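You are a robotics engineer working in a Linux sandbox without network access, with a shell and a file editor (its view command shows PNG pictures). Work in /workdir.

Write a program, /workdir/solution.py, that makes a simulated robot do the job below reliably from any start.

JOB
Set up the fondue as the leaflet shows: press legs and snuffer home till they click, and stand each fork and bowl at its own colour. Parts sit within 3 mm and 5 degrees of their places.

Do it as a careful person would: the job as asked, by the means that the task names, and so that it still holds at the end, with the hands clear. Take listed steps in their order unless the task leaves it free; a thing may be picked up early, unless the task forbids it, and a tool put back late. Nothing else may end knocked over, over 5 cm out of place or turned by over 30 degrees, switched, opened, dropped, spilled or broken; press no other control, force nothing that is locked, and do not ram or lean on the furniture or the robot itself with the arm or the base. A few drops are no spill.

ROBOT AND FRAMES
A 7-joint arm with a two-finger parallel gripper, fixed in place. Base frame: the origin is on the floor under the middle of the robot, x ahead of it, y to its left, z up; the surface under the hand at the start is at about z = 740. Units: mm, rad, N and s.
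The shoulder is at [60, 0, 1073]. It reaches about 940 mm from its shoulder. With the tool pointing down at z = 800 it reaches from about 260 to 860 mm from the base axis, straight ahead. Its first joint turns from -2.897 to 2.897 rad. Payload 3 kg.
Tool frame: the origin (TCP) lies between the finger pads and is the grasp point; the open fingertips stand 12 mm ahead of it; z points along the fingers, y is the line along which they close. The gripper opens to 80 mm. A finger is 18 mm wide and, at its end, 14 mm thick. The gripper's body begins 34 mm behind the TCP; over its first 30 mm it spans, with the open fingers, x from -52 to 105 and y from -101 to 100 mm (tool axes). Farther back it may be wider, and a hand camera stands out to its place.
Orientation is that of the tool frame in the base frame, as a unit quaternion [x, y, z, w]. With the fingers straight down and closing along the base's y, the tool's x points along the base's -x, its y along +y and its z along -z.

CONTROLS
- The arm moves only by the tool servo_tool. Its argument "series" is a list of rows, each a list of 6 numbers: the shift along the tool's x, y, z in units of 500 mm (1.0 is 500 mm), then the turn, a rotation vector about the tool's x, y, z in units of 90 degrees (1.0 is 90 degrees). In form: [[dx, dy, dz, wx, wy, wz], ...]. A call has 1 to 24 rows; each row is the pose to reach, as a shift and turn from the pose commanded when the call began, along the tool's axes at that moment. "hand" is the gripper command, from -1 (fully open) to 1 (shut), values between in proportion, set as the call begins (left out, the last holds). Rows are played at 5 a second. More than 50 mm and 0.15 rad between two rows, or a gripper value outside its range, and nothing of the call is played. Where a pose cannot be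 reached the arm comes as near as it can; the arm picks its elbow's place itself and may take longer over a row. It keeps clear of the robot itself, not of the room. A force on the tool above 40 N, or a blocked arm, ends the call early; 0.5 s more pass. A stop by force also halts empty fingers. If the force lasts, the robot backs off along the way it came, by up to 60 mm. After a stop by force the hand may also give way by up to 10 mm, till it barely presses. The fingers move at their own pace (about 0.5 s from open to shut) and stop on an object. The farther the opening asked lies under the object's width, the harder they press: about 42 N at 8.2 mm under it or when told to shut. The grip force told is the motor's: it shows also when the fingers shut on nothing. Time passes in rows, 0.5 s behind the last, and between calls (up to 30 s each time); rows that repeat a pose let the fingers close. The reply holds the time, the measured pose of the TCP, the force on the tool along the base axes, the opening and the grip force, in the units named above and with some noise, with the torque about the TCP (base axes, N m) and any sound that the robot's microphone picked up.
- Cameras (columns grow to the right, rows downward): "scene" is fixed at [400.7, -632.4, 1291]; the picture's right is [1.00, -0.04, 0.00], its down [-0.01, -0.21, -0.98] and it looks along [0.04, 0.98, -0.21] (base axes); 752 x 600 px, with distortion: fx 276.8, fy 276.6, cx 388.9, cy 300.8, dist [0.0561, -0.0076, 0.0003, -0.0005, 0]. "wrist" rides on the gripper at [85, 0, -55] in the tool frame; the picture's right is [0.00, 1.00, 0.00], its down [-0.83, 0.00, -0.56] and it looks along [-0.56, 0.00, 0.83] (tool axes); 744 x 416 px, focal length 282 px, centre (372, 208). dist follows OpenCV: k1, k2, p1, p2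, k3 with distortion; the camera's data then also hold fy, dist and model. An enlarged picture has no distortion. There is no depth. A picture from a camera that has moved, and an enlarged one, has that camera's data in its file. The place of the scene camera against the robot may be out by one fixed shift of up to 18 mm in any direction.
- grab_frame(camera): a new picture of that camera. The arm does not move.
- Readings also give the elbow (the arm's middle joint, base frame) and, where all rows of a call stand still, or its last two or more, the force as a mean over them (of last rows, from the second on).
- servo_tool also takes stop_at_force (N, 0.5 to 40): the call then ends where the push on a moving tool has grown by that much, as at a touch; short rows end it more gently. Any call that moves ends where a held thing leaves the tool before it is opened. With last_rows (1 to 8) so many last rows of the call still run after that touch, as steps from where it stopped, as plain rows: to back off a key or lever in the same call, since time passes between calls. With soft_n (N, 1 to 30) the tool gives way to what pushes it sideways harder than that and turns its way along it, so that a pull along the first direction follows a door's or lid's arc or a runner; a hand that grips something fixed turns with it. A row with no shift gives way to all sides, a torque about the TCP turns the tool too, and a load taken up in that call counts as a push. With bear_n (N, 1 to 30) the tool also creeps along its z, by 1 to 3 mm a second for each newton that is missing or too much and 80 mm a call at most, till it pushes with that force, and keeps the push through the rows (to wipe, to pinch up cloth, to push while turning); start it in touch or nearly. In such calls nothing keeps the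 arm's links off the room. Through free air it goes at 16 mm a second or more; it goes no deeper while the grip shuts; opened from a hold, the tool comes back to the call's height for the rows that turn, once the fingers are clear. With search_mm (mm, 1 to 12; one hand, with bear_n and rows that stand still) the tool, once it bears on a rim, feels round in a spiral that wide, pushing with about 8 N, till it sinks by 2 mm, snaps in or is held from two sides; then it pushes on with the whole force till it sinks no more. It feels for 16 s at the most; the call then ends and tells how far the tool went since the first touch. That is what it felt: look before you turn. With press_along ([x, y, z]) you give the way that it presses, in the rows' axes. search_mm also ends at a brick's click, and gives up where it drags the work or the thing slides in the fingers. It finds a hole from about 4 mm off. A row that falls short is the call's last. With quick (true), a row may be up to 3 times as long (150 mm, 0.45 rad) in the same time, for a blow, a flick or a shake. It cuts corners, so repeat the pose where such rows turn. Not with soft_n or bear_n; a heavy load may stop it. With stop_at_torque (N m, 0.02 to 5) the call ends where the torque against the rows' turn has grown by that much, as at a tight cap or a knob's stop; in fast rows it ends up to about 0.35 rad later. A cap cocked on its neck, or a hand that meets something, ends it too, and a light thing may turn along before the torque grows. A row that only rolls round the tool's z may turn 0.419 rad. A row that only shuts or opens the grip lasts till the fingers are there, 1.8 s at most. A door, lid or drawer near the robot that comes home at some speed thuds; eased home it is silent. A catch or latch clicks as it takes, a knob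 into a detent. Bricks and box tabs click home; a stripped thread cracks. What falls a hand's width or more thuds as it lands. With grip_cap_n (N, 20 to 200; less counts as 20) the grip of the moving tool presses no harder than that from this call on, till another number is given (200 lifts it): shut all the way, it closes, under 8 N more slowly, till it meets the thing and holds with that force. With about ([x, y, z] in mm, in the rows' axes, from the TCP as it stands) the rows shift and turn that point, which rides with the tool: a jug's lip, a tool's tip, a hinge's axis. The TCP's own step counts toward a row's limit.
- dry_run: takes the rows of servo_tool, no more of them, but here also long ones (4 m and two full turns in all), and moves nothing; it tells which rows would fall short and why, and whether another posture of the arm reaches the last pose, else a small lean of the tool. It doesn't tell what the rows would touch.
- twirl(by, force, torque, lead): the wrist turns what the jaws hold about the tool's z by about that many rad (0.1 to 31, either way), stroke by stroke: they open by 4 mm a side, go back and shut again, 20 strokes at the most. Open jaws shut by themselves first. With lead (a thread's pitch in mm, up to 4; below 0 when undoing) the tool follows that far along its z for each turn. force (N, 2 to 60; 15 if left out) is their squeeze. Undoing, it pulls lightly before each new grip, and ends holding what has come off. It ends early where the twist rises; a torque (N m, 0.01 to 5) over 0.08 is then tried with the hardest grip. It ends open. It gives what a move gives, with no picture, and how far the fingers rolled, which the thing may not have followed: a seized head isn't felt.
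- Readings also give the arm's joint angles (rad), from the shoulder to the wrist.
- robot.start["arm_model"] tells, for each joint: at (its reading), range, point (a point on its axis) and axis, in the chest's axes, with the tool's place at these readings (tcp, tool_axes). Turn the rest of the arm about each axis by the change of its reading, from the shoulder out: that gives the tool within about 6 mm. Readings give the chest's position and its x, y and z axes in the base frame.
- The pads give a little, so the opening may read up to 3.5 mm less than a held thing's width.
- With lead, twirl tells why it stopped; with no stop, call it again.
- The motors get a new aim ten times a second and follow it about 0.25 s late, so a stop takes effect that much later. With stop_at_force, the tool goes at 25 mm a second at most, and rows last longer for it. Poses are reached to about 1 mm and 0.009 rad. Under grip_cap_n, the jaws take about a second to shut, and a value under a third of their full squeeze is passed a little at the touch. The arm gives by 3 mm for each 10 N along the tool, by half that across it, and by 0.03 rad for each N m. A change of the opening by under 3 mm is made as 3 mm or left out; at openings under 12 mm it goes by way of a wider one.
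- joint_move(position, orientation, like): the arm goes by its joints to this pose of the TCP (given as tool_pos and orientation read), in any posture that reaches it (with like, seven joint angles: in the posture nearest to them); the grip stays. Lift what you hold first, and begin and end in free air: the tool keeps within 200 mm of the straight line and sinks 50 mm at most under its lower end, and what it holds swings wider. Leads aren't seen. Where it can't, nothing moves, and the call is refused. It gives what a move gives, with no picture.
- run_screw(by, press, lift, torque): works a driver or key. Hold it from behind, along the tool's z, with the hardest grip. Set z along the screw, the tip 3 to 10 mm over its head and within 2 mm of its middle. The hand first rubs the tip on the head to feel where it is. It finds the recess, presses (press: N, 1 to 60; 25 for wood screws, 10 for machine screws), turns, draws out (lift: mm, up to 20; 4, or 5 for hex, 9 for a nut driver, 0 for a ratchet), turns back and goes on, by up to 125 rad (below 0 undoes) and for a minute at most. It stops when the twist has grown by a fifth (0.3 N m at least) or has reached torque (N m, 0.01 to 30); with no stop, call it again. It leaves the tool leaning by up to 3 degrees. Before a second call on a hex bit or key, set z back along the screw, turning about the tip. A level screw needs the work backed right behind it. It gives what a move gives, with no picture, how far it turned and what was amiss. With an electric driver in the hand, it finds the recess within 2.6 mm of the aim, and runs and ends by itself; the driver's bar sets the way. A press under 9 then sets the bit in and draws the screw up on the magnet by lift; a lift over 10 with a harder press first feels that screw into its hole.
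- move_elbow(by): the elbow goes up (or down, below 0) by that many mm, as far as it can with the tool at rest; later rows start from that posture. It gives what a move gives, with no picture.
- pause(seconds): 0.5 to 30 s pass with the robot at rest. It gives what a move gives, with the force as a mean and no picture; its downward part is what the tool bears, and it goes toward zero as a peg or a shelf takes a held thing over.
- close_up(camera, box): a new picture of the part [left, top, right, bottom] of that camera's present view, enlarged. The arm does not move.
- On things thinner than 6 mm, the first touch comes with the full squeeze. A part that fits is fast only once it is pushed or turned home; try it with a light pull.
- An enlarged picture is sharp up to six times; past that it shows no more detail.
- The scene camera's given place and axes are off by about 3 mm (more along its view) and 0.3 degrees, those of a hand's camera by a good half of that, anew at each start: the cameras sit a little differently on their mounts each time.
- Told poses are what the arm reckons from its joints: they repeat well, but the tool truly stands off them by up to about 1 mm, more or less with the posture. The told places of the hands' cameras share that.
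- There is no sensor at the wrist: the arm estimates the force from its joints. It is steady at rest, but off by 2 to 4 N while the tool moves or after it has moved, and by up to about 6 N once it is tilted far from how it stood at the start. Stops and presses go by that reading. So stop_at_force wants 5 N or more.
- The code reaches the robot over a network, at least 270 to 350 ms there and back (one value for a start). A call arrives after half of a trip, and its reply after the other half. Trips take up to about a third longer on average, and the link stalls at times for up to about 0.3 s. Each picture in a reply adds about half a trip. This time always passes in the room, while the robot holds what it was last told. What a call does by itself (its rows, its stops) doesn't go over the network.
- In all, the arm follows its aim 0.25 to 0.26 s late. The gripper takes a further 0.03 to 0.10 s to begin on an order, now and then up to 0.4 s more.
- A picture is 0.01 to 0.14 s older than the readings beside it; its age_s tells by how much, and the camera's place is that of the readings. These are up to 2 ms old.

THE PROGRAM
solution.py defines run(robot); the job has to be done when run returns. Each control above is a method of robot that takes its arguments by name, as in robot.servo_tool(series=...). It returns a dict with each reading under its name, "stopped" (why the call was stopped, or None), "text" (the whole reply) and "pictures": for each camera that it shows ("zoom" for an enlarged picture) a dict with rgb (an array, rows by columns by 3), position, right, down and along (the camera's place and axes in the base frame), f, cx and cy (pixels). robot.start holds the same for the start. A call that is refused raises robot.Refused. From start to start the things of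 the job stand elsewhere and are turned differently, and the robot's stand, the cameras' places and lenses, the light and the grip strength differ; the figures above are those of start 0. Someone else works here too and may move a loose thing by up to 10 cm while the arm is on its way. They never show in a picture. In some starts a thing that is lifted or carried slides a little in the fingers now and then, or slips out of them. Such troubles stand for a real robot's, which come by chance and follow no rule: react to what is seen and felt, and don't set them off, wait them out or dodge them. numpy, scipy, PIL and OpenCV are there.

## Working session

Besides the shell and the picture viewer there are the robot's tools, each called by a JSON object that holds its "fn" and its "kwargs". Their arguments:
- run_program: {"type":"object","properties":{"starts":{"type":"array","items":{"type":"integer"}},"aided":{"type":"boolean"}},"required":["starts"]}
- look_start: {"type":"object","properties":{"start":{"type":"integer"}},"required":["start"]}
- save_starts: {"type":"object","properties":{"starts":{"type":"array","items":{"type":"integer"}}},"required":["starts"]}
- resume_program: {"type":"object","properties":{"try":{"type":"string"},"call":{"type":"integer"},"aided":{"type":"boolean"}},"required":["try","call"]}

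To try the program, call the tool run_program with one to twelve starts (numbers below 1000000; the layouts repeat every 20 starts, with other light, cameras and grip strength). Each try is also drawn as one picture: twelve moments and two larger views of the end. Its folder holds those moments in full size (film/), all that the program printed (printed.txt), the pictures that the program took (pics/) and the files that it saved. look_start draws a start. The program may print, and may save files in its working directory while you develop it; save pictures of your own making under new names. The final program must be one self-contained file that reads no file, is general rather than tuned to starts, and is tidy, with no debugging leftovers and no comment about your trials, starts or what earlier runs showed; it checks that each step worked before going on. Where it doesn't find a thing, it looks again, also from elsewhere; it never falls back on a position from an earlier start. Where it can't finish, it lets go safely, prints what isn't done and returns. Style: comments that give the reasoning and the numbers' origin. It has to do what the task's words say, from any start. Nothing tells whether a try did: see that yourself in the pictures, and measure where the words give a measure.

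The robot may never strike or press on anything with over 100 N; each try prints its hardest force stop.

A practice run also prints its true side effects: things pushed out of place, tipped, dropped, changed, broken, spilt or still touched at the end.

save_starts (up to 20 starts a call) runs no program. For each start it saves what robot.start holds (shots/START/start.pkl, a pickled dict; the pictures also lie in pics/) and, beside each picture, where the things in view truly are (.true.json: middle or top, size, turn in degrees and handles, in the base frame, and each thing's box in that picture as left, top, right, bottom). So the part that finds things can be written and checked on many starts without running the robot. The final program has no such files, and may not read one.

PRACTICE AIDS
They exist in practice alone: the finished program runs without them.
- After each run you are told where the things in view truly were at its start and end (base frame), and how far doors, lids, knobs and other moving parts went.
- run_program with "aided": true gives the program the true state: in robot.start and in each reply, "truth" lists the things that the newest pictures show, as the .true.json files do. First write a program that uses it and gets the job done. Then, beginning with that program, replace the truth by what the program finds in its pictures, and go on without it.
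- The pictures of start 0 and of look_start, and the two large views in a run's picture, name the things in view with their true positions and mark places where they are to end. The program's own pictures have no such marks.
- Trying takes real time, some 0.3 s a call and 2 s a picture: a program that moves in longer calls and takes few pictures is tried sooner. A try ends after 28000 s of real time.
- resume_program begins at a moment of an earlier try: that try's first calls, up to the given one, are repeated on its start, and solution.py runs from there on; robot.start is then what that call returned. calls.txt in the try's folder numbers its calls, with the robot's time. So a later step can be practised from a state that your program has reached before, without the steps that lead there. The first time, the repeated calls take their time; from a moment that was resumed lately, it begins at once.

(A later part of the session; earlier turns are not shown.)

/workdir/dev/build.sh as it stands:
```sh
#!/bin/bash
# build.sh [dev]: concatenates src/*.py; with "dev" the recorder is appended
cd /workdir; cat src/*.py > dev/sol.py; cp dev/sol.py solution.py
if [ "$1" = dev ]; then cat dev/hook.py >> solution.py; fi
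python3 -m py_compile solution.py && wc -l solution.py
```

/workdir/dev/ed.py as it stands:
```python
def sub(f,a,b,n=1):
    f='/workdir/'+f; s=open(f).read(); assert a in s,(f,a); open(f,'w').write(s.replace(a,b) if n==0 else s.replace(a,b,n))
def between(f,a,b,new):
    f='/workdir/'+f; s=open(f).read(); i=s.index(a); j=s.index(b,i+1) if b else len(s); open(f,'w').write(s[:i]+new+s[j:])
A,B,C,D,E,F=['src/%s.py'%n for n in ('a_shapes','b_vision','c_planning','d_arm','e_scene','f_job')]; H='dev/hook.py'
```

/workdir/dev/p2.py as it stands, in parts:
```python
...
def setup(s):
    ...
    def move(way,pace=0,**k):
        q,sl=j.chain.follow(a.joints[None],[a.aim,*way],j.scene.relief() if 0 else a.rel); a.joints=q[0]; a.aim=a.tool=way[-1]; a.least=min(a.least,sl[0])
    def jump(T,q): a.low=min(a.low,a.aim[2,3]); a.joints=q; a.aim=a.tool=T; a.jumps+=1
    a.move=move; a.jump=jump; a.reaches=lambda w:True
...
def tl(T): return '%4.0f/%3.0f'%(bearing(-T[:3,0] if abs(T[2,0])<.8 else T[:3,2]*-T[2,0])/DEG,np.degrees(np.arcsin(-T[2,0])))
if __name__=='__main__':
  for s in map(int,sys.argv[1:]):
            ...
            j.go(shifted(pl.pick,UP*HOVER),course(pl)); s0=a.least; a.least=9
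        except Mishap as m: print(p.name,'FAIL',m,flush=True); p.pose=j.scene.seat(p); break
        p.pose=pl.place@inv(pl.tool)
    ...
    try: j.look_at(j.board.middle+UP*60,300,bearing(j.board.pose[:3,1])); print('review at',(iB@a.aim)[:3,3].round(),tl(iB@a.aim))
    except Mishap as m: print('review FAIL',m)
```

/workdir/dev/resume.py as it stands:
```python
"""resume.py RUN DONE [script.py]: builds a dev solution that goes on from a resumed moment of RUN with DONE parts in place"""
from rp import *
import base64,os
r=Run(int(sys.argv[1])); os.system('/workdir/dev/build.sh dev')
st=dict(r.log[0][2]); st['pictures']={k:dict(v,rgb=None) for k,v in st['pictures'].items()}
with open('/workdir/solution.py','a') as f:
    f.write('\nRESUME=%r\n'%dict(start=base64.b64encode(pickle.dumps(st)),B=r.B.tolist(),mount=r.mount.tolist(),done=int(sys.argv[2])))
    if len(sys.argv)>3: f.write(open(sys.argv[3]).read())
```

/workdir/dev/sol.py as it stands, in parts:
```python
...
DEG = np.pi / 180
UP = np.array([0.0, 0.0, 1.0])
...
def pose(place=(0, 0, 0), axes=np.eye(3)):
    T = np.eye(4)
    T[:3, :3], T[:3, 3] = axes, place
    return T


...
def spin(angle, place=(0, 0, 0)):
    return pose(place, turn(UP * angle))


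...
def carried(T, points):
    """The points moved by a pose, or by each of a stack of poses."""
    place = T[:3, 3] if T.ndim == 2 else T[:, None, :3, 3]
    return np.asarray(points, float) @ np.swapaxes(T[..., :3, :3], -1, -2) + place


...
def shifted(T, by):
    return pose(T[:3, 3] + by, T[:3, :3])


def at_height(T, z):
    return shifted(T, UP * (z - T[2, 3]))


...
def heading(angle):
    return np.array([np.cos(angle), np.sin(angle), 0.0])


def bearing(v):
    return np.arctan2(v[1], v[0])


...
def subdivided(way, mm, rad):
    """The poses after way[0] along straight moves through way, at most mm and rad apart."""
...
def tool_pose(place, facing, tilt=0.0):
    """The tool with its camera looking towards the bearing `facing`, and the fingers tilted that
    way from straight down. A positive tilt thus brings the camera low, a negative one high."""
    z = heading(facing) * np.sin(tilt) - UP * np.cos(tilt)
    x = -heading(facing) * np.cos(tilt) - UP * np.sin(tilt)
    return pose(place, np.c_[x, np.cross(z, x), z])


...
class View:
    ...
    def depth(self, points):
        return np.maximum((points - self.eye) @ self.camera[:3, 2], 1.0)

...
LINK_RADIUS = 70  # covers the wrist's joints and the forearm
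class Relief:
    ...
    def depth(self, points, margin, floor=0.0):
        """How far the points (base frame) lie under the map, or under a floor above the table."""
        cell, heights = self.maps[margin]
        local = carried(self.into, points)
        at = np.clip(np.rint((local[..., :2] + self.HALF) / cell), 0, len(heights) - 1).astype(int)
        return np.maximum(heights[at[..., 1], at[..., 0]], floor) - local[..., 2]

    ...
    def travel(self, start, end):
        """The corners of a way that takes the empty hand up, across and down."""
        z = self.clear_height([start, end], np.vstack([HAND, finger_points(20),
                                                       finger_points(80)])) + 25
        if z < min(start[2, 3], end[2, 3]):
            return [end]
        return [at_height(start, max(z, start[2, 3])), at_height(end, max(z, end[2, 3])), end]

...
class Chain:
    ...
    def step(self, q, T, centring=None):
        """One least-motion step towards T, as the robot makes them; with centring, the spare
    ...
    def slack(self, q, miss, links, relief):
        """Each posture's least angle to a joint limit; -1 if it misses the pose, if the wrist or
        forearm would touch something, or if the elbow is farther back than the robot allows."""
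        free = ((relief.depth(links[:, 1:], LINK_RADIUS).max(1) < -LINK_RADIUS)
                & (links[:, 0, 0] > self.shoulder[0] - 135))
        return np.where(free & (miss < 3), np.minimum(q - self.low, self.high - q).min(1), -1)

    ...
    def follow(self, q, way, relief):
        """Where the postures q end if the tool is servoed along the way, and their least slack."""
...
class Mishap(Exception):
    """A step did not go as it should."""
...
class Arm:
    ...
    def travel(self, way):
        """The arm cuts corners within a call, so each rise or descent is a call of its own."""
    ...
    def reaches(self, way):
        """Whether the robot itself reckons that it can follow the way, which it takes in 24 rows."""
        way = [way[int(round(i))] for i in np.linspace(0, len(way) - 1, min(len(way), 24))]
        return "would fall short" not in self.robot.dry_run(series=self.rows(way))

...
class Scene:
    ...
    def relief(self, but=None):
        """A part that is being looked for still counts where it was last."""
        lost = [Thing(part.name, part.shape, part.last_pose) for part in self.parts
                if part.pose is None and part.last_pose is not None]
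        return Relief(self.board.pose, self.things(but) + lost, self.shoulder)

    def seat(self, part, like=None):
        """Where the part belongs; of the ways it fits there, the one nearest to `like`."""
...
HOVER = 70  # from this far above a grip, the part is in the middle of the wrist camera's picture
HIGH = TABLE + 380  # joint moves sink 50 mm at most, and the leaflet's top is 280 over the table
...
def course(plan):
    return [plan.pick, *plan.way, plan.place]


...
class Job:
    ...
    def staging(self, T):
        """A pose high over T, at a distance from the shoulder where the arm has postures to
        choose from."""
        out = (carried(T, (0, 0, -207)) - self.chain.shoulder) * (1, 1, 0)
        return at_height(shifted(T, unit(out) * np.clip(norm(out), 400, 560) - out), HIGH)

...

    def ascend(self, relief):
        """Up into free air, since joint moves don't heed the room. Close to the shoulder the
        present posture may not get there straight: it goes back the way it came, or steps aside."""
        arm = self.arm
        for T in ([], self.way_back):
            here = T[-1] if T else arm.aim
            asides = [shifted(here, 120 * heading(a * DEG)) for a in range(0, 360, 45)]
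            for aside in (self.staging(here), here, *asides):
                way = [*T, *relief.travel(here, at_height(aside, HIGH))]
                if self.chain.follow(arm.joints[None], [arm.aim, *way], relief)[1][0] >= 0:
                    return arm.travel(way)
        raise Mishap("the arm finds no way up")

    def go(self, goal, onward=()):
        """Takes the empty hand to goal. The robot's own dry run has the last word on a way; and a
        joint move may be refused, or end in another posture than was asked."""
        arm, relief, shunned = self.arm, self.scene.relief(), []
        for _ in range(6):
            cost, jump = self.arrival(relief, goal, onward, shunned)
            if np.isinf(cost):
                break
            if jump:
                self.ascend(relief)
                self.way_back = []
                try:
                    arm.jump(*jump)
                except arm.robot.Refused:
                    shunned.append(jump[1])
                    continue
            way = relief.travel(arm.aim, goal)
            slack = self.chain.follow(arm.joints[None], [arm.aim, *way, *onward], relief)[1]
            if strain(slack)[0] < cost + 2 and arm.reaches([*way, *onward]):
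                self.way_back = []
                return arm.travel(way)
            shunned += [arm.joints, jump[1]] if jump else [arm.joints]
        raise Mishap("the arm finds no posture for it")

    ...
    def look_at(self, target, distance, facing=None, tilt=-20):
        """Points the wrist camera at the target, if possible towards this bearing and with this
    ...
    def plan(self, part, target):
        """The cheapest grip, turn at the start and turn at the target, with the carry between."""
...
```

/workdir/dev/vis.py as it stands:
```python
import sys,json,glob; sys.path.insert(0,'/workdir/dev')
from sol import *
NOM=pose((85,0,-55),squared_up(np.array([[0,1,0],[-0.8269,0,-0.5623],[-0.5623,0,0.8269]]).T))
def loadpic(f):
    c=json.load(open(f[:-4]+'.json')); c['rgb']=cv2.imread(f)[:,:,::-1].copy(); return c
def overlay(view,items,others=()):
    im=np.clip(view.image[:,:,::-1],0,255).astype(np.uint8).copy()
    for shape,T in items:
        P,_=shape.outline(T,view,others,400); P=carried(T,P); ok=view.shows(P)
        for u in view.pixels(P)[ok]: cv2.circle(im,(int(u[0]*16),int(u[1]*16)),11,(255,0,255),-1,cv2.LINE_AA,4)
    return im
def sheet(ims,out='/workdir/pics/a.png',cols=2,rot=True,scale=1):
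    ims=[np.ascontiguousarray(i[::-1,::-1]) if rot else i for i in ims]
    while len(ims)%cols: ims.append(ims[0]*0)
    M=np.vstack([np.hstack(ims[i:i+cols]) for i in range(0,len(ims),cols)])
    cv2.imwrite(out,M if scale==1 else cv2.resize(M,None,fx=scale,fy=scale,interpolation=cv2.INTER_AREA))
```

```bash
cd /workdir/dev; cat > p9.py <<'EOF'
from p2 import *
np.set_printoptions(precision=2,suppress=True,linewidth=200)
j=setup(int(sys.argv[1])); a=j.arm; P=j.scene.parts; iB=inv(j.board.pose); ch=j.chain
a.rel=j.scene.relief()
for tgt in ((0,0,30),(-310,-20,30),(310,-20,30)): j.look_at(carried(j.board.pose,tgt),330)
P[14:]=[P[14+int(k)] for k in sys.argv[2]]
for p in P[:14]: p.pose=j.scene.seat(p); p.done=True
for p in P[14:14+int(sys.argv[3])]:
    pl=j.plan(p,j.scene.seat(p)); a.rel=j.scene.relief(p); j.go(shifted(pl.pick,UP*HOVER),course(pl)); p.pose=pl.place@inv(pl.tool); q0=a.joints; h=a.aim
rel=j.scene.relief(); q=q0[None]
for T in subdivided([h,*course(pl),*pl.way[::-1],at_height(pl.way[0],HIGH)],25,0.1):
    b=q
    for _ in range(3): q,miss,links=ch.step(q,T)
    print((iB@T)[:3,3].round(),q[0],'miss %.1f'%miss[0],'dq %.2f'%abs(q-b).max(),'sl %.2f'%ch.slack(q,miss,links,rel)[0],'elbow',links[0,0].round())
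EOF
OMP_NUM_THREADS=1 python3 p9.py 0 012 1 | awk 'NR%2==0' > /tmp/o1.txt & OMP_NUM_THREADS=1 python3 p9.py 9 102 1 | awk 'NR%2==0' > /tmp/o2.txt; wait; cat /tmp/o1.txt; echo; cat /tmp/o2.txt
```

```text
[-209.   78.   56.] [-1.   -0.81  2.31  2.26  0.27  0.18  1.14] miss 0.0 dq 0.06 sl 0.55 elbow [ -33.  258. 1251.]
[-209.   78.   57.] [-1.   -0.81  2.31  2.26  0.27  0.18  1.14] miss 0.0 dq 0.05 sl 0.55 elbow [ -33.  258. 1251.]
[-209.   78.  104.] [-0.9  -0.72  2.19  2.29  0.24  0.26  1.13] miss 0.0 dq 0.06 sl 0.68 elbow [ -39.  233. 1279.]
[-209.   78.  152.] [-0.79 -0.65  2.05  2.31  0.19  0.35  1.12] miss 0.0 dq 0.07 sl 0.73 elbow [ -44.  208. 1303.]
[-209.   78.  200.] [-0.66 -0.58  1.89  2.31  0.13  0.44  1.12] miss 0.0 dq 0.08 sl 0.73 elbow [ -47.  182. 1323.]
[-209.   78.  247.] [-0.53 -0.53  1.73  2.29  0.08  0.54  1.11] miss 0.0 dq 0.08 sl 0.75 elbow [ -47.  157. 1339.]
[-192.   68.  271.] [-0.37 -0.46  1.55  2.36  0.02  0.5   1.02] miss 0.0 dq 0.11 sl 0.67 elbow [ -39.  126. 1358.]
[-157.   48.  271.] [-0.12 -0.37  1.27  2.53 -0.02  0.34  0.8 ] miss 0.0 dq 0.15 sl 0.51 elbow [ -21.   90. 1377.]
[-122.   27.  271.] [ 0.18 -0.33  0.91  2.67  0.05  0.22  0.47] miss 0.0 dq 0.18 sl 0.37 elbow [  -6.   55. 1388.]
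[-87.   7. 271.] [ 0.53 -0.33  0.5   2.77  0.22  0.15  0.04] miss 0.0 dq 0.23 sl 0.27 elbow [  11.   17. 1396.]
[-52. -13. 271.] [ 0.84 -0.38  0.11  2.84  0.39  0.17 -0.41] miss 0.1 dq 0.22 sl 0.20 elbow [  26.  -24. 1397.]
[-16. -33. 271.] [ 0.99 -0.47 -0.17  2.88  0.44  0.26 -0.78] miss 0.1 dq 0.17 sl 0.15 elbow [  33.  -67. 1392.]
[ 19. -53. 271.] [ 1.01 -0.55 -0.36  2.89  0.4   0.4  -1.07] miss 0.0 dq 0.14 sl 0.14 elbow [  31. -101. 1382.]
[ 54. -74. 271.] [ 0.99 -0.61 -0.51  2.87  0.32  0.58 -1.32] miss 0.0 dq 0.12 sl 0.17 elbow [  27. -124. 1374.]
[ 71. -84. 246.] [ 1.02 -0.57 -0.63  2.87  0.31  0.59 -1.49] miss 0.0 dq 0.08 sl 0.17 elbow [  42. -122. 1375.]
[ 71. -84. 197.] [ 1.19 -0.45 -0.78  2.89  0.45  0.44 -1.65] miss 0.0 dq 0.10 sl 0.14 elbow [  82.  -99. 1383.]
[ 71. -84. 148.] [ 1.54 -0.32 -1.09  2.87  0.72  0.32 -1.91] miss 0.0 dq 0.21 sl 0.17 elbow [ 131.  -66. 1385.]
[ 71. -84.  98.] [ 2.19 -0.29 -1.7   2.8   1.07  0.23 -2.26] miss 0.1 dq 0.36 sl 0.24 elbow [ 184.  -33. 1373.]
[ 71. -84.  49.] [ 2.45 -0.56 -2.    2.75  1.03 -0.   -2.36] miss 0.1 dq 0.14 sl 0.29 elbow [ 260.  -68. 1322.]
[ 71. -84.  98.] [ 2.21 -0.26 -1.71  2.79  1.1   0.25 -2.28] miss 0.2 dq 0.18 sl 0.24 elbow [ 181.  -26. 1375.]
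[ 71. -84. 148.] [ 1.49 -0.29 -1.02  2.86  0.79  0.34 -1.96] miss 0.8 dq 0.26 sl 0.17 elbow [ 126.  -56. 1388.]
[ 71. -84. 197.] [ 1.15 -0.43 -0.74  2.89  0.49  0.45 -1.68] miss 0.0 dq 0.14 sl -1.00 elbow [  79.  -93. 1386.]
[ 71. -84. 246.] [ 0.99 -0.56 -0.59  2.87  0.35  0.6  -1.51] miss 0.0 dq 0.07 sl 0.17 elbow [  39. -116. 1378.]
[ 54. -74. 271.] [ 0.96 -0.6  -0.48  2.87  0.35  0.58 -1.34] miss 0.0 dq 0.12 sl 0.17 elbow [  23. -118. 1375.]
[ 19. -53. 271.] [ 0.99 -0.55 -0.33  2.89  0.43  0.41 -1.09] miss 0.0 dq 0.13 sl 0.15 elbow [  28.  -97. 1383.]
[-16. -33. 271.] [ 0.97 -0.47 -0.14  2.88  0.47  0.26 -0.8 ] miss 0.0 dq 0.15 sl 0.16 elbow [  30.  -64. 1392.]
[-52. -13. 271.] [ 0.82 -0.38  0.13  2.84  0.42  0.17 -0.43] miss 0.1 dq 0.20 sl 0.20 elbow [  24.  -23. 1397.]
[-87.   7. 271.] [ 0.52 -0.33  0.52  2.77  0.24  0.15  0.03] miss 0.1 dq 0.23 sl 0.27 elbow [   9.   18. 1395.]
[-122.   27.  271.] [ 0.17 -0.33  0.92  2.67  0.05  0.22  0.47] miss 0.0 dq 0.21 sl 0.37 elbow [  -6.   55. 1388.]
[-157.   48.  271.] [-0.12 -0.36  1.25  2.53 -0.05  0.34  0.82] miss 0.0 dq 0.16 sl 0.51 elbow [ -18.   88. 1378.]
[-192.   68.  271.] [-0.36 -0.42  1.55  2.36 -0.06  0.5   1.08] miss 0.0 dq 0.14 sl 0.67 elbow [ -28.  122. 1363.]
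[-209.   78.  293.] [-0.41 -0.45  1.59  2.25 -0.04  0.64  1.16] miss 0.0 dq 0.08 sl 0.79 elbow [ -34.  130. 1358.]
[-209.   78.  336.] [-0.28 -0.43  1.45  2.2  -0.05  0.74  1.13] miss 0.0 dq 0.07 sl 0.83 elbow [ -35.  113. 1365.]
[-209.   78.  380.] [-0.19 -0.43  1.34  2.14 -0.05  0.84  1.09] miss 0.0 dq 0.05 sl 0.90 elbow [ -37.  101. 1368.]

[-216.  -41.   56.] [-1.21 -1.19  1.96  2.17  0.83  1.    1.64] miss 0.0 dq 0.05 sl 0.44 elbow [  23.  313. 1160.]
[-216.  -41.   57.] [-1.21 -1.19  1.96  2.17  0.83  1.    1.64] miss 0.0 dq 0.05 sl 0.44 elbow [  23.  313. 1161.]
[-205.  -57.   81.] [-1.12 -1.15  1.9   2.26  0.81  0.98  1.59] miss 0.0 dq 0.08 sl 0.49 elbow [  -0.  303. 1179.]
[-180.  -85.   81.] [-1.01 -1.1   1.9   2.42  0.85  0.87  1.49] miss 0.0 dq 0.08 sl 0.59 elbow [ -30.  291. 1192.]
[-152. -106.   81.] [-0.93 -1.06  1.9   2.56  0.89  0.75  1.37] miss 0.0 dq 0.07 sl 0.48 elbow [ -50.  278. 1205.]
[-122. -121.   81.] [-0.88 -1.    1.91  2.68  0.95  0.63  1.24] miss 0.0 dq 0.07 sl 0.36 elbow [ -58.  267. 1220.]
[ -91. -128.   81.] [-0.88 -0.93  1.94  2.78  1.02  0.48  1.08] miss 0.0 dq 0.08 sl 0.26 elbow [ -52.  259. 1237.]
[ -62. -130.   81.] [-0.95 -0.84  1.99  2.84  1.11  0.31  0.88] miss 0.0 dq 0.11 sl 0.19 elbow [ -27.  254. 1260.]
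[ -36. -125.   81.] [-1.13 -0.69  2.09  2.87  1.22  0.09  0.61] miss 0.1 dq 0.15 sl 0.16 elbow [  26.  242. 1290.]
[ -12. -115.   81.] [-1.66 -0.43  2.45  2.87  1.25 -0.27  0.31] miss 1.6 dq 0.34 sl 0.17 elbow [ 129.  184. 1334.]
[  -2. -109.   65.] [-1.99 -0.43  2.66  2.91  0.91 -0.41  0.49] miss 0.1 dq 0.14 sl 0.12 elbow [ 174.  165. 1331.]
[  -2. -109.   65.] [-1.98 -0.43  2.66  2.91  0.91 -0.41  0.49] miss 0.0 dq 0.10 sl 0.12 elbow [ 174.  165. 1331.]
[ -12. -115.   81.] [-1.68 -0.43  2.48  2.86  1.28 -0.28  0.27] miss 0.4 dq 0.23 sl 0.17 elbow [ 132.  183. 1334.]
[ -36. -125.   81.] [-1.14 -0.69  2.09  2.87  1.21  0.08  0.62] miss 0.2 dq 0.19 sl 0.16 elbow [  27.  241. 1291.]
[ -62. -130.   81.] [-0.95 -0.84  1.99  2.84  1.11  0.31  0.88] miss 0.0 dq 0.12 sl 0.19 elbow [ -28.  254. 1259.]
[ -91. -128.   81.] [-0.88 -0.94  1.94  2.78  1.03  0.48  1.08] miss 0.0 dq 0.09 sl 0.26 elbow [ -53.  259. 1236.]
[-122. -121.   81.] [-0.88 -1.01  1.91  2.68  0.95  0.63  1.24] miss 0.0 dq 0.08 sl 0.36 elbow [ -60.  267. 1218.]
[-152. -106.   81.] [-0.93 -1.06  1.9   2.56  0.9   0.76  1.37] miss 0.0 dq 0.06 sl 0.48 elbow [ -51.  278. 1203.]
[-180.  -85.   81.] [-1.01 -1.11  1.89  2.42  0.85  0.87  1.48] miss 0.0 dq 0.07 sl 0.59 elbow [ -31.  291. 1190.]
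[-205.  -57.   81.] [-1.12 -1.15  1.9   2.26  0.82  0.98  1.58] miss 0.0 dq 0.08 sl 0.49 elbow [  -1.  304. 1177.]
[-216.  -41.  106.] [-1.15 -1.15  1.85  2.19  0.77  1.07  1.63] miss 0.0 dq 0.05 sl 0.45 elbow [  11.  304. 1182.]
[-216.  -41.  156.] [-1.1  -1.11  1.74  2.2   0.7   1.14  1.62] miss 0.0 dq 0.05 sl 0.46 elbow [   1.  295. 1201.]
[-216.  -41.  206.] [-1.06 -1.08  1.63  2.18  0.63  1.22  1.61] miss 0.0 dq 0.05 sl 0.47 elbow [  -7.  285. 1218.]
[-216.  -41.  255.] [-1.02 -1.05  1.53  2.15  0.57  1.3   1.59] miss 0.0 dq 0.05 sl 0.48 elbow [ -12.  276. 1233.]
[-216.  -41.  305.] [-1.   -1.03  1.44  2.1   0.5   1.39  1.58] miss 0.0 dq 0.04 sl 0.50 elbow [ -13.  268. 1245.]
[-216.  -41.  355.] [-1.   -1.    1.36  2.03  0.45  1.48  1.56] miss 0.0 dq 0.04 sl 0.51 elbow [ -12.  260. 1258.]
```

```bash
cd /workdir/dev; ./x <<'EOF'
from ed import *
between(F,'    def ascend(self','    def go(self','''    def ascend(self, relief):
        """Up into free air, since joint moves don't heed the room. Close to the shoulder the
        present posture may not get there straight: it steps aside, or goes back as it came."""
        arm, here, back = self.arm, self.arm.aim, self.way_back
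        self.way_back = []
        asides = [shifted(here, 120 * heading(a * DEG)) for a in range(0, 360, 45)]
        for top in (HIGH,) if back else (HIGH, HIGH - 50, HIGH - 100):
            for aside in (self.staging(here), here, *asides):
                way = relief.travel(here, at_height(aside, top))
                if (self.chain.follow(arm.joints[None], [here, *way], relief)[1][0] >= 0
                        and arm.reaches(way)):
                    return arm.travel(way)
        if not back:
            raise Mishap("the arm finds no way up")
        arm.travel(back)
        return self.ascend(relief)

''')
sub(F,'''                self.ascend(relief)
                self.way_back = []
''','''                self.ascend(relief)
''')
EOF
./build.sh; export OMP_NUM_THREADS=1 FROM=0; (python3 p2.py 13 0 9 14 1 12 15 2 3 4 > /tmp/o1.txt 2>&1 & python3 p2.py 5 6 8 10 17 18 19 > /tmp/o2.txt 2>&1; wait) ; grep -E 'layout|FAIL|LOW|slack.* (-|0\.0|0\.1)|Error|cost 1[0-9]' /tmp/o1.txt /tmp/o2.txt -h
```

```text
1702 solution.py
Still running in the background as job /tmp/bash_jobs.1000/324da73e1fd6 (pid 5077).
```

```bash
cat /tmp/bash_jobs.1000/324da73e1fd6/stdout; cd /workdir; dev/build.sh dev
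```

```text
1702 solution.py
== layout 13 [453.  50.]
white fork    7.4s cost 10.4 grip 0.7   90/ 28 >  45/-62 z 1065 n  2 slack 0.29 0.28 jumps 1  tight [5.] [0.] 
yellow bowl  26.9s cost 12.1 grip 0.5  -22/ 30 >  68/ 30 z  821 n 17 slack 0.11 0.02 jumps 1  tight [0.] [0.6] 
red bowl      7.8s cost  5.6 grip 1.5 -165/-46 >-165/-46 z  821 n  2 slack 0.02 0.41 jumps 1  tight [0.] [2.] 
== layout 0 [382. 315.]
white fork   15.0s cost 10.6 grip 1.1   93/ 20 > 150/-70 z 1086 n  2 slack 0.41 0.37 jumps 1  tight [5.] [0.] 
yellow bowl   7.8s cost  8.5 grip 1.5  172/-46 >-120/-46 z  821 n 17 slack 0.25 0.19 jumps 1  tight [0.] [2.] 
red bowl     10.5s cost  5.6 grip 1.5  180/-46 >-165/-46 z  821 n  2 slack 0.18 0.47 jumps 1  tight [0.] [2.] 
== layout 9 [510.  50.]
green bowl    7.5s cost  7.5 grip 0.5   52/ 30 > 142/ 30 z  956 n  2 slack 0.44 0.18 jumps 1  tight [0.] [0.6] 
yellow bowl   4.7s cost  6.0 grip 0.5  120/ 30 >  68/ 30 z  821 n 17 slack 0.17 0.26 jumps 0  tight [2.] [0.6] 
== layout 14 [501.  50.]
yellow bowl   5.3s cost  6.0 grip 0.5  120/ 30 >  68/ 30 z  821 n 17 slack 0.19 0.23 jumps 0  tight [2.] [0.6] 
== layout 1 [361. 431.]
== layout 12 [431. 431.]
== layout 15 [425. 355.]
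red bowl      4.3s cost  5.0 grip 0.5   68/ 30 >  30/ 30 z  821 n  2 slack 0.07 0.31 jumps 0  tight [0.] [0.6] 
review FAIL the arm finds no way up
== layout 2 [426. 429.]
yellow bowl   3.1s cost  5.4 grip 0.5   52/ 30 >  68/ 30 z  821 n 17 slack 0.32 0.15 jumps 1  tight [0.] [0.6] 
== layout 3 [467. 325.]
== layout 4 [431. 502.]
== layout 5 [361. 502.]
green bowl    2.8s cost  7.0 grip 0.5   52/ 30 > 142/ 30 z  821 n 17 slack 0.11 0.07 jumps 1  tight [0.] [0.6] 
yellow bowl FAIL the arm finds no way up
red bowl FAIL the arm finds no way up
review FAIL the arm finds no way up
== layout 6 [467. 467.]
== layout 8 [502. 361.]
green bowl    2.5s cost  5.3 grip 0.5   52/ 30 > 105/ 30 z  821 n 17 slack 0.18 0.09 jumps 0  tight [0.] [0.6] 
yellow bowl   6.7s cost  6.0 grip 1.5  172/-46 >-120/-46 z  821 n 17 slack 0.09 0.39 jumps 1  tight [0.] [2.] 
== layout 10 [387. 532.]
== layout 17 [434. 359.]
== layout 18 [396. 396.]
== layout 19 [566.  99.]
1802 solution.py
```

```bash
cd /workdir/dev; ./x <<'EOF'
from ed import *
sub('dev/p2.py',"except Mishap as m: print(p.name,'FAIL',m,flush=True);","except Mishap as m: print(p.name,'FAIL',m,flush=True); why(j);")
sub('dev/p2.py',"print('review FAIL',m)","print('review FAIL',m); why(j)")
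sub('dev/p2.py',"if __name__==","""def why(j):
    np.set_printoptions(precision=2,suppress=True,linewidth=200)
    rel=j.scene.relief(); here=j.arm.aim; q=j.arm.joints[None]; ch=j.chain; iB=inv(j.board.pose); print(tl(iB@here),q)
    for T in subdivided([here,*rel.travel(here,j.staging(here))],25,0.1):
        b=q
        for _ in range(3): q,miss,links=ch.step(q,T)
        print('    ',(iB@T)[:3,3].round(),q[0],'miss %.1f'%miss[0],'dq %.2f'%abs(q-b).max(),'sl %.2f'%ch.slack(q,miss,links,rel)[0],'elbow',links[0,0].round(),rel.depth(links[:,1:],LINK_RADIUS)[0].round())
    sys.exit()
if __name__==""")
EOF
export OMP_NUM_THREADS=1 FROM=0; (python3 p2.py 5 > /tmp/o1.txt 2>&1 & python3 p2.py 15 > /tmp/o2.txt 2>&1; wait) ; tail -n 24 /tmp/o1.txt /tmp/o2.txt
```

```text
==> /tmp/o1.txt <==
pot           1.3s cost  0.9 grip 0.0  180/ -0 > 180/ -0 z  940 n  2 slack 0.49 0.53 jumps 0  tight [0.] [0.] 
white fork    1.4s cost  7.8 grip 0.2   90/ 20 >  38/-70 z 1001 n 17 slack 0.43 0.35 jumps 0  tight [5.] [0.] 
purple fork   0.5s cost  8.3 grip 1.1   90/ 20 > 165/-70 z 1001 n  2 slack 0.44 0.45 jumps 0  tight [5.] [0.] 
yellow fork   0.8s cost  7.5 grip 0.2   90/ 20 > 172/-70 z 1001 n  2 slack 0.46 0.46 jumps 0  tight [5.] [0.] 
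green fork    1.0s cost  7.5 grip 0.2   90/ 20 > 180/-70 z 1001 n  2 slack 0.46 0.46 jumps 0  tight [5.] [0.] 
blue fork     1.3s cost  7.6 grip 0.2   90/ 20 >-142/-70 z 1001 n  2 slack 0.47 0.49 jumps 0  tight [5.] [0.] 
red fork      1.0s cost  2.5 grip 0.2   93/ 20 >-172/-70 z 1001 n  2 slack 0.49 0.48 jumps 0  tight [0.] [0.] 
green bowl    3.5s cost  7.0 grip 0.5   52/ 30 > 142/ 30 z  821 n 17 slack 0.11 0.07 jumps 1  tight [0.] [0.6] 
yellow bowl FAIL the arm finds no way up
  52/ 30 [[-0.09  0.62  0.68  2.36 -1.9  -0.1   0.76]]
     [-222.   74.  102.] [ 0.12  0.99  1.21  2.14 -1.94  1.01  1.79] miss 342.1 dq 1.11 sl -1.00 elbow [ 338.   18. 1244.] [-360. -233. -119.]
     [-215.   65.  124.] [ 0.62  1.18  1.15  1.51 -1.64  1.39  1.97] miss 5.9 dq 0.63 sl -1.00 elbow [ 268.  234. 1164.] [-180. -280. -262.]
     [-208.   56.  145.] [ 0.57  1.14  1.19  1.57 -1.62  1.4   1.98] miss 0.0 dq 0.06 sl 0.10 elbow [ 271.  227. 1178.] [-348. -302. -284.]
     [-202.   48.  166.] [ 0.53  1.09  1.22  1.62 -1.59  1.42  1.98] miss 0.0 dq 0.05 sl 0.10 elbow [ 274.  215. 1193.] [-287. -323. -306.]
     [-195.   39.  188.] [ 0.49  1.05  1.26  1.67 -1.56  1.43  1.98] miss 0.0 dq 0.05 sl 0.10 elbow [ 277.  204. 1207.] [-386. -345. -327.]
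     [-188.   30.  209.] [ 0.44  1.01  1.3   1.72 -1.53  1.45  1.98] miss 0.0 dq 0.04 sl 0.10 elbow [ 279.  192. 1221.] [-405. -366. -348.]
     [-181.   21.  230.] [ 0.4   0.98  1.34  1.75 -1.5   1.46  1.97] miss 0.0 dq 0.04 sl 0.11 elbow [ 279.  180. 1235.] [-423. -387. -370.]
     [-175.   12.  252.] [ 0.36  0.94  1.39  1.79 -1.47  1.48  1.96] miss 0.0 dq 0.05 sl 0.12 elbow [ 279.  168. 1247.] [-442. -408. -391.]
     [-168.    4.  273.] [ 0.31  0.91  1.44  1.82 -1.44  1.49  1.95] miss 0.0 dq 0.05 sl 0.13 elbow [ 279.  155. 1259.] [-460. -429. -412.]
     [-161.   -5.  295.] [ 0.26  0.87  1.49  1.85 -1.41  1.51  1.94] miss 0.0 dq 0.05 sl 0.14 elbow [ 277.  143. 1270.] [-477. -450. -434.]
     [-155.  -14.  316.] [ 0.21  0.85  1.54  1.87 -1.37  1.52  1.93] miss 0.0 dq 0.05 sl 0.15 elbow [ 276.  131. 1281.] [-495. -470. -455.]
     [-148.  -23.  337.] [ 0.16  0.82  1.6   1.88 -1.34  1.54  1.91] miss 0.0 dq 0.06 sl 0.17 elbow [ 273.  118. 1290.] [-512. -491. -477.]
     [-141.  -32.  359.] [ 0.11  0.8   1.66  1.9  -1.31  1.57  1.89] miss 0.0 dq 0.06 sl 0.18 elbow [ 271.  107. 1298.] [-528. -512. -498.]
     [-134.  -40.  380.] [ 0.06  0.78  1.72  1.91 -1.28  1.59  1.88] miss 0.0 dq 0.06 sl 0.20 elbow [ 269.   95. 1306.] [-570. -546. -519.]

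==> /tmp/o2.txt <==
pot           0.4s cost  0.9 grip 0.0   -0/ -0 >  -0/ -0 z  940 n  2 slack 0.53 0.42 jumps 0  tight [0.] [0.] 
white fork    9.0s cost  9.3 grip 0.2   90/ 20 >  37/-70 z 1054 n  2 slack 0.46 0.37 jumps 1  tight [5.] [0.] 
purple fork   0.8s cost  7.4 grip 0.2   90/ 20 > 158/-70 z 1001 n  2 slack 0.39 0.42 jumps 0  tight [5.] [0.] 
yellow fork   0.8s cost  7.5 grip 0.2   90/ 20 > 172/-70 z 1001 n  2 slack 0.42 0.44 jumps 0  tight [5.] [0.] 
green fork    1.0s cost  7.5 grip 0.2   90/ 20 > 172/-70 z 1001 n  2 slack 0.44 0.44 jumps 0  tight [5.] [0.] 
blue fork     0.5s cost  9.4 grip 2.2   90/ 20 > 158/-70 z 1001 n  2 slack 0.44 0.43 jumps 0  tight [5.] [0.] 
red fork      1.2s cost  2.4 grip 0.2   93/ 20 >-172/-70 z 1001 n  2 slack 0.45 0.46 jumps 0  tight [0.] [0.] 
green bowl    3.1s cost  5.9 grip 0.5   52/ 30 > 142/ 30 z 1011 n  2 slack 0.36 0.27 jumps 0  tight [0.] [0.6] 
yellow bowl   8.0s cost  5.7 grip 1.5  180/-46 >-120/-46 z  821 n 17 slack 0.32 0.26 jumps 0  tight [0.] [2.] 
red bowl      5.2s cost  5.0 grip 0.5   68/ 30 >  30/ 30 z  821 n  2 slack 0.07 0.31 jumps 0  tight [0.] [0.6] 
review FAIL the arm finds no way up
  68/ 30 [[ 2.52  0.57 -1.12  2.71 -0.39 -0.1   1.53]]
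     [-216. -112.  106.] [ 2.63  0.5  -1.24  2.73 -0.4  -0.03  1.5 ] miss 0.0 dq 0.12 sl 0.23 elbow [ -55.  153. 1337.] [-387. -282. -285.]
     [-217. -111.  131.] [ 2.77  0.44 -1.39  2.74 -0.42  0.05  1.47] miss 0.1 dq 0.15 sl 0.09 elbow [ -48.  128. 1353.] [-408. -306. -310.]
     [-218. -110.  156.] [ 2.86  0.13 -1.63  2.64 -1.23  0.3   2.03] miss 29.2 dq 0.81 sl -1.00 elbow [  -2.  104. 1376.] [-438. -339. -332.]
     [-219. -109.  181.] [ 2.86  0.54 -1.65  2.7  -0.83 -0.06  1.79] miss 57.8 dq 0.41 sl -1.00 elbow [  -8.  105. 1375.] [-453. -362. -341.]
     [-220. -108.  206.] [ 2.86  0.55 -1.75  2.65 -1.23 -0.06  2.08] miss 92.3 dq 0.40 sl -1.00 elbow [ -83.  126. 1338.] [-436. -355. -350.]
     [-220. -107.  230.] [ 2.86  0.48 -1.81  2.58 -1.63 -0.    2.08] miss 109.6 dq 0.40 sl -1.00 elbow [ -75.  123. 1344.] [-457. -384. -359.]
     [-221. -106.  255.] [ 2.85  0.74 -1.85  2.64 -1.23 -0.23  1.76] miss 165.8 dq 0.40 sl -1.00 elbow [ -70.  120. 1347.] [-483. -365. -377.]
     [-222. -104.  280.] [ 2.86  0.59 -1.9   2.78 -0.57 -0.04  1.19] miss 190.8 dq 0.66 sl -1.00 elbow [ -39.  108. 1365.] [-470. -336. -385.]
     [-223. -103.  305.] [ 2.86  0.58 -1.98  2.74 -0.97 -0.03  1.53] miss 201.8 dq 0.40 sl -1.00 elbow [ -73.  119. 1346.] [-452. -375. -387.]
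     [-224. -102.  330.] [ 2.86  0.68 -1.94  2.83 -0.57 -0.11  1.2 ] miss 222.4 dq 0.40 sl -1.00 elbow [ -69.  115. 1350.] [-469. -378. -389.]
     [-225. -101.  355.] [ 2.86  0.7  -2.03  2.8  -0.97 -0.11  1.53] miss 239.6 dq 0.40 sl -1.00 elbow [ -93.  124. 1333.] [-450. -378. -391.]
     [-225. -100.  380.] [ 2.86  0.7  -2.12  2.74 -1.37 -0.11  1.85] miss 258.3 dq 0.40 sl -1.00 elbow [ -95.  120. 1334.] [-471. -409. -401.]
```

```bash
cd /workdir/dev; ./x <<'EOF'
from ed import *
sub(F,'''        asides = [shifted(here, 120 * heading(a * DEG)) for a in range(0, 360, 45)]
        for top in (HIGH,) if back else (HIGH, HIGH - 50, HIGH - 100):
            for aside in (self.staging(here), here, *asides):
''','''        down = tool_pose(here[:3, 3], bearing(here[:3, 1]) - 90 * DEG)
        axis = pose(self.chain.shoulder)
        asides = [self.staging(axis @ spin(a) @ inv(axis) @ T)
                  for T in (here, down) for a in (0, 0.4, -0.4, 0.8, -0.8)]
        for top in (HIGH,) if back else (HIGH, HIGH - 50, HIGH - 100):
            for aside in (*asides, here):
''')
sub('dev/p2.py',"""        q,sl=j.chain.follow(a.joints[None],[a.aim,*way],j.scene.relief() if 0 else a.rel); a.joints=q[0]; a.aim=a.tool=way[-1]; a.least=min(a.least,sl[0])
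""","""        for T in subdivided([a.aim,*way],25,0.1):
            q,sl=j.chain.follow(a.joints[None],[a.aim,T],a.rel); a.joints=q[0]; a.aim=a.tool=T; a.least=min(a.least,sl[0])
""")
EOF
./build.sh dev; ./x <<'EOF'
from vis import *
for f,t in ((30,20),(-100,-70),(170,-46)):
    T=tool_pose((0,0,0),f*DEG,t*DEG); print(f,bearing(T[:3,1])/DEG-90)
EOF
export OMP_NUM_THREADS=1 FROM=12; (timeout 560 python3 p2.py 5 0 13 9 8 2 18 > /tmp/o1.txt 2>&1 & timeout 560 python3 p2.py 15 14 1 3 17 19 12 > /tmp/o2.txt 2>&1; wait) ; grep -E 'layout|FAIL|LOW|slack.* (-|0\.0)|Error|cost 1[0-9]' /tmp/o1.txt /tmp/o2.txt -h
```

```text
1805 solution.py
30 29.999999999999986
-100 -100.0
170 -190.0
== layout 5 [361. 502.]
green bowl    3.5s cost  7.0 grip 0.5   52/ 30 > 142/ 30 z  821 n 17 slack 0.11 0.07 jumps 1  tight [0.] [0.6] 
yellow bowl   1.7s cost  3.9 grip 0.5   52/ 30 >  68/ 30 z  821 n 17 slack -1.00 0.33 jumps 1  tight [0.] [0.6] 
== layout 0 [382. 315.]
== layout 13 [453.  50.]
yellow bowl  27.3s cost 12.1 grip 0.5  -22/ 30 >  68/ 30 z  821 n 17 slack 0.11 0.02 jumps 1  tight [0.] [0.6] 
red bowl      7.7s cost  5.6 grip 1.5 -165/-46 >-165/-46 z  821 n  2 slack 0.02 0.41 jumps 1  tight [0.] [2.] 
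== layout 9 [510.  50.]
== layout 8 [502. 361.]
== layout 2 [426. 429.]
== layout 18 [396. 396.]
== layout 15 [425. 355.]
== layout 14 [501.  50.]
== layout 1 [361. 431.]
== layout 3 [467. 325.]
== layout 17 [434. 359.]
== layout 19 [566.  99.]
== layout 12 [431. 431.]
```

```bash
cd /workdir/dev; python3 resume.py 12 7
```

```text
1805 solution.py
```

{"fn": "resume_program", "kwargs": {"try": "012_start3", "call": 214, "aided": false}}

```text
start 3: the program ran to its end; ended at 544 s after 96 calls; force stops 0; side effects: none; picture: runs/019_start3/film.png
truly, at the start (base frame, mm): fondue board middle [467.0, 325.0, 777.0], turned -45.0 degrees; fondue burner middle [651.0, -49.0, 761.0], turned -45.0 degrees; pot ring middle [575.0, 76.0, 756.0], turned -45.0 degrees; fondue pot middle [699.0, 190.0, 781.0], turned -45.0 degrees; fondue fork middle [144.0, 606.0, 764.0], turned -43.0 degrees; fondue fork middle [166.0, 585.0, 764.0], turned -43.0 degrees; fondue fork middle [189.0, 563.0, 764.0], turned -43.0 degrees; fondue fork middle [211.0, 542.0, 764.0], turned -43.0 degrees; fondue fork middle [234.0, 521.0, 764.0], turned -43.0 degrees; fondue fork middle [256.0, 499.0, 764.0], turned -43.0 degrees; sauce bowl middle [232.0, 385.0, 762.0], turned -43.0 degrees; sauce bowl middle [301.0, 458.0, 762.0], turned -43.0 degrees; sauce bowl middle [370.0, 530.0, 762.0], turned -43.0 degrees; burner snuffer middle [714.0, 14.0, 757.0], turned -45.0 degrees; stove leg middle [759.0, 90.0, 786.0], turned -45.0 degrees; stove leg middle [790.0, 59.0, 786.0], turned -45.0 degrees
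truly, at the end (base frame, mm): fondue board middle [468.0, 324.0, 777.0], turned -45.0 degrees; fondue burner middle [468.0, 324.0, 777.0], turned -39.0 degrees; pot ring middle [469.0, 324.0, 842.0], turned -45.0 degrees; fondue pot middle [470.0, 323.0, 878.0], turned -45.0 degrees; fondue fork middle [144.0, 606.0, 764.0], turned -43.0 degrees; fondue fork middle [166.0, 585.0, 764.0], turned -43.0 degrees; fondue fork middle [189.0, 563.0, 764.0], turned -43.0 degrees; fondue fork middle [212.0, 542.0, 764.0], turned -43.0 degrees; fondue fork middle [234.0, 521.0, 764.0], turned -43.0 degrees; fondue fork middle [710.0, 302.0, 755.0], turned -103.0 degrees; sauce bowl middle [232.0, 385.0, 762.0], turned -43.0 degrees; sauce bowl middle [301.0, 457.0, 762.0], turned -43.0 degrees; sauce bowl middle [370.0, 530.0, 762.0], turned -43.0 degrees; burner snuffer middle [468.0, 324.0, 800.0], turned -46.0 degrees; stove leg middle [530.0, 324.0, 803.0], turned -47.0 degrees; stove leg middle [406.0, 324.0, 803.0], turned -45.0 degrees
. ] across/along [ 0.07 -0.06]
[64 244s]    see white fork v64 (97.6 62.8 20.1 lean 6.2 yaw -58) score 0.80 moved [-2.8 -4.1  0.1]
[64 244s]   at seat True off [ 8.5 -3.4 -0.5] across/along [ 1.95 -5.48]
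white fork: the arm fell 11 mm short
[68 251s] PLAN white fork (97.6 62.8 20.1 lean 6.2 yaw -58) 0.9s cost 1.16 grip 0.25 pick (111.8 77.8 192.9 lean 104.3 yaw -166) end (98.5 68.4 261.0 lean 110.0 yaw -158) n 2
[71 255s]    see white fork v71 (94.2 66.9 21.4 lean 6.2 yaw -55) score 0.72 moved [0.6 5.3 1.3]
[75 264s]    see white fork v75 (94.6 66.2 19.9 lean 6.2 yaw -56) score 0.65 moved [-0.2 -0.8 -1.5]
[80 274s]   took gap 10.8 held [-1.1  0.  -1.6]
[81 279s] MISHAP in bring the arm fell 10 mm short
white fork: the arm fell 10 mm short
[84 289s]     servo_tool STOP stopped in row 7: the force on the tool changed by as much as was asked; th [] z 988.5 gap 10.8
[87 302s]     servo_tool STOP  ['heard: thud'] z 1058.1 gap 17.6
[88 305s] PLAN white fork (100.6 62.7 75.0 lean 6.2 yaw -58) 1.3s cost 1.44 grip 0.25 pick (114.1 77.4 247.9 lean 106.6 yaw 157) end (98.6 67.4 262.9 lean 110.0 yaw 172) n 2
[93 311s]    see white fork v93 (124.6 71.3 61.9 lean 1.7 yaw -57) score 0.28 moved [ 23.  -11.  -13.1]
[93 311s] MISHAP in take it is not where it was
white fork: it is not where it was
[96 315s] MISHAP in look_at there is no place to look from
Traceback (most recent call last):
  File "solution.py", line 1799, in run
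    if globals().get('RESUME'): _resume(robot)
                                ~~~~~~~^^^^^^^
  File "solution.py", line 1796, in _resume
    else: j.finish()
          ~~~~~~~~^^
  File "solution.py", line 1686, in finish
    part.done = self.install(part)
                ~~~~~~~~~~~~^^^^^^
  File "solution.py", line 1638, in install
    if not self.find(part):
           ~~~~~~~~~^^^^^^
  File "solution.py", line 1741, in f
    try: r=g(*a,**k)
           ~^^^^^^^^
  File "solution.py", line 1361, in find
    self.hunt([part], centre, reach, True, 2)
    ~~~~~~~~~^^^^^^^^^^^^^^^^^^^^^^^^^^^^^^^^
  File "solution.py", line 1741, in f
    try: r=g(*a,**k)
           ~^^^^^^^^
  File "solution.py", line 1329, in hunt
    self.look_at(centre, 1.5 * reach, facing)
    ~~~~~~~~~~~~^^^^^^^^^^^^^^^^^^^^^^^^^^^^^
  File "solution.py", line 1741, in f
    try: r=g(*a,**k)
           ~^^^^^^^^
  File "solution.py", line 1267, in look_at
    raise Mishap("there is no place to look from")
<run_path>.Mishap: there is no place to look from

[96 315s] END cpu 37
```

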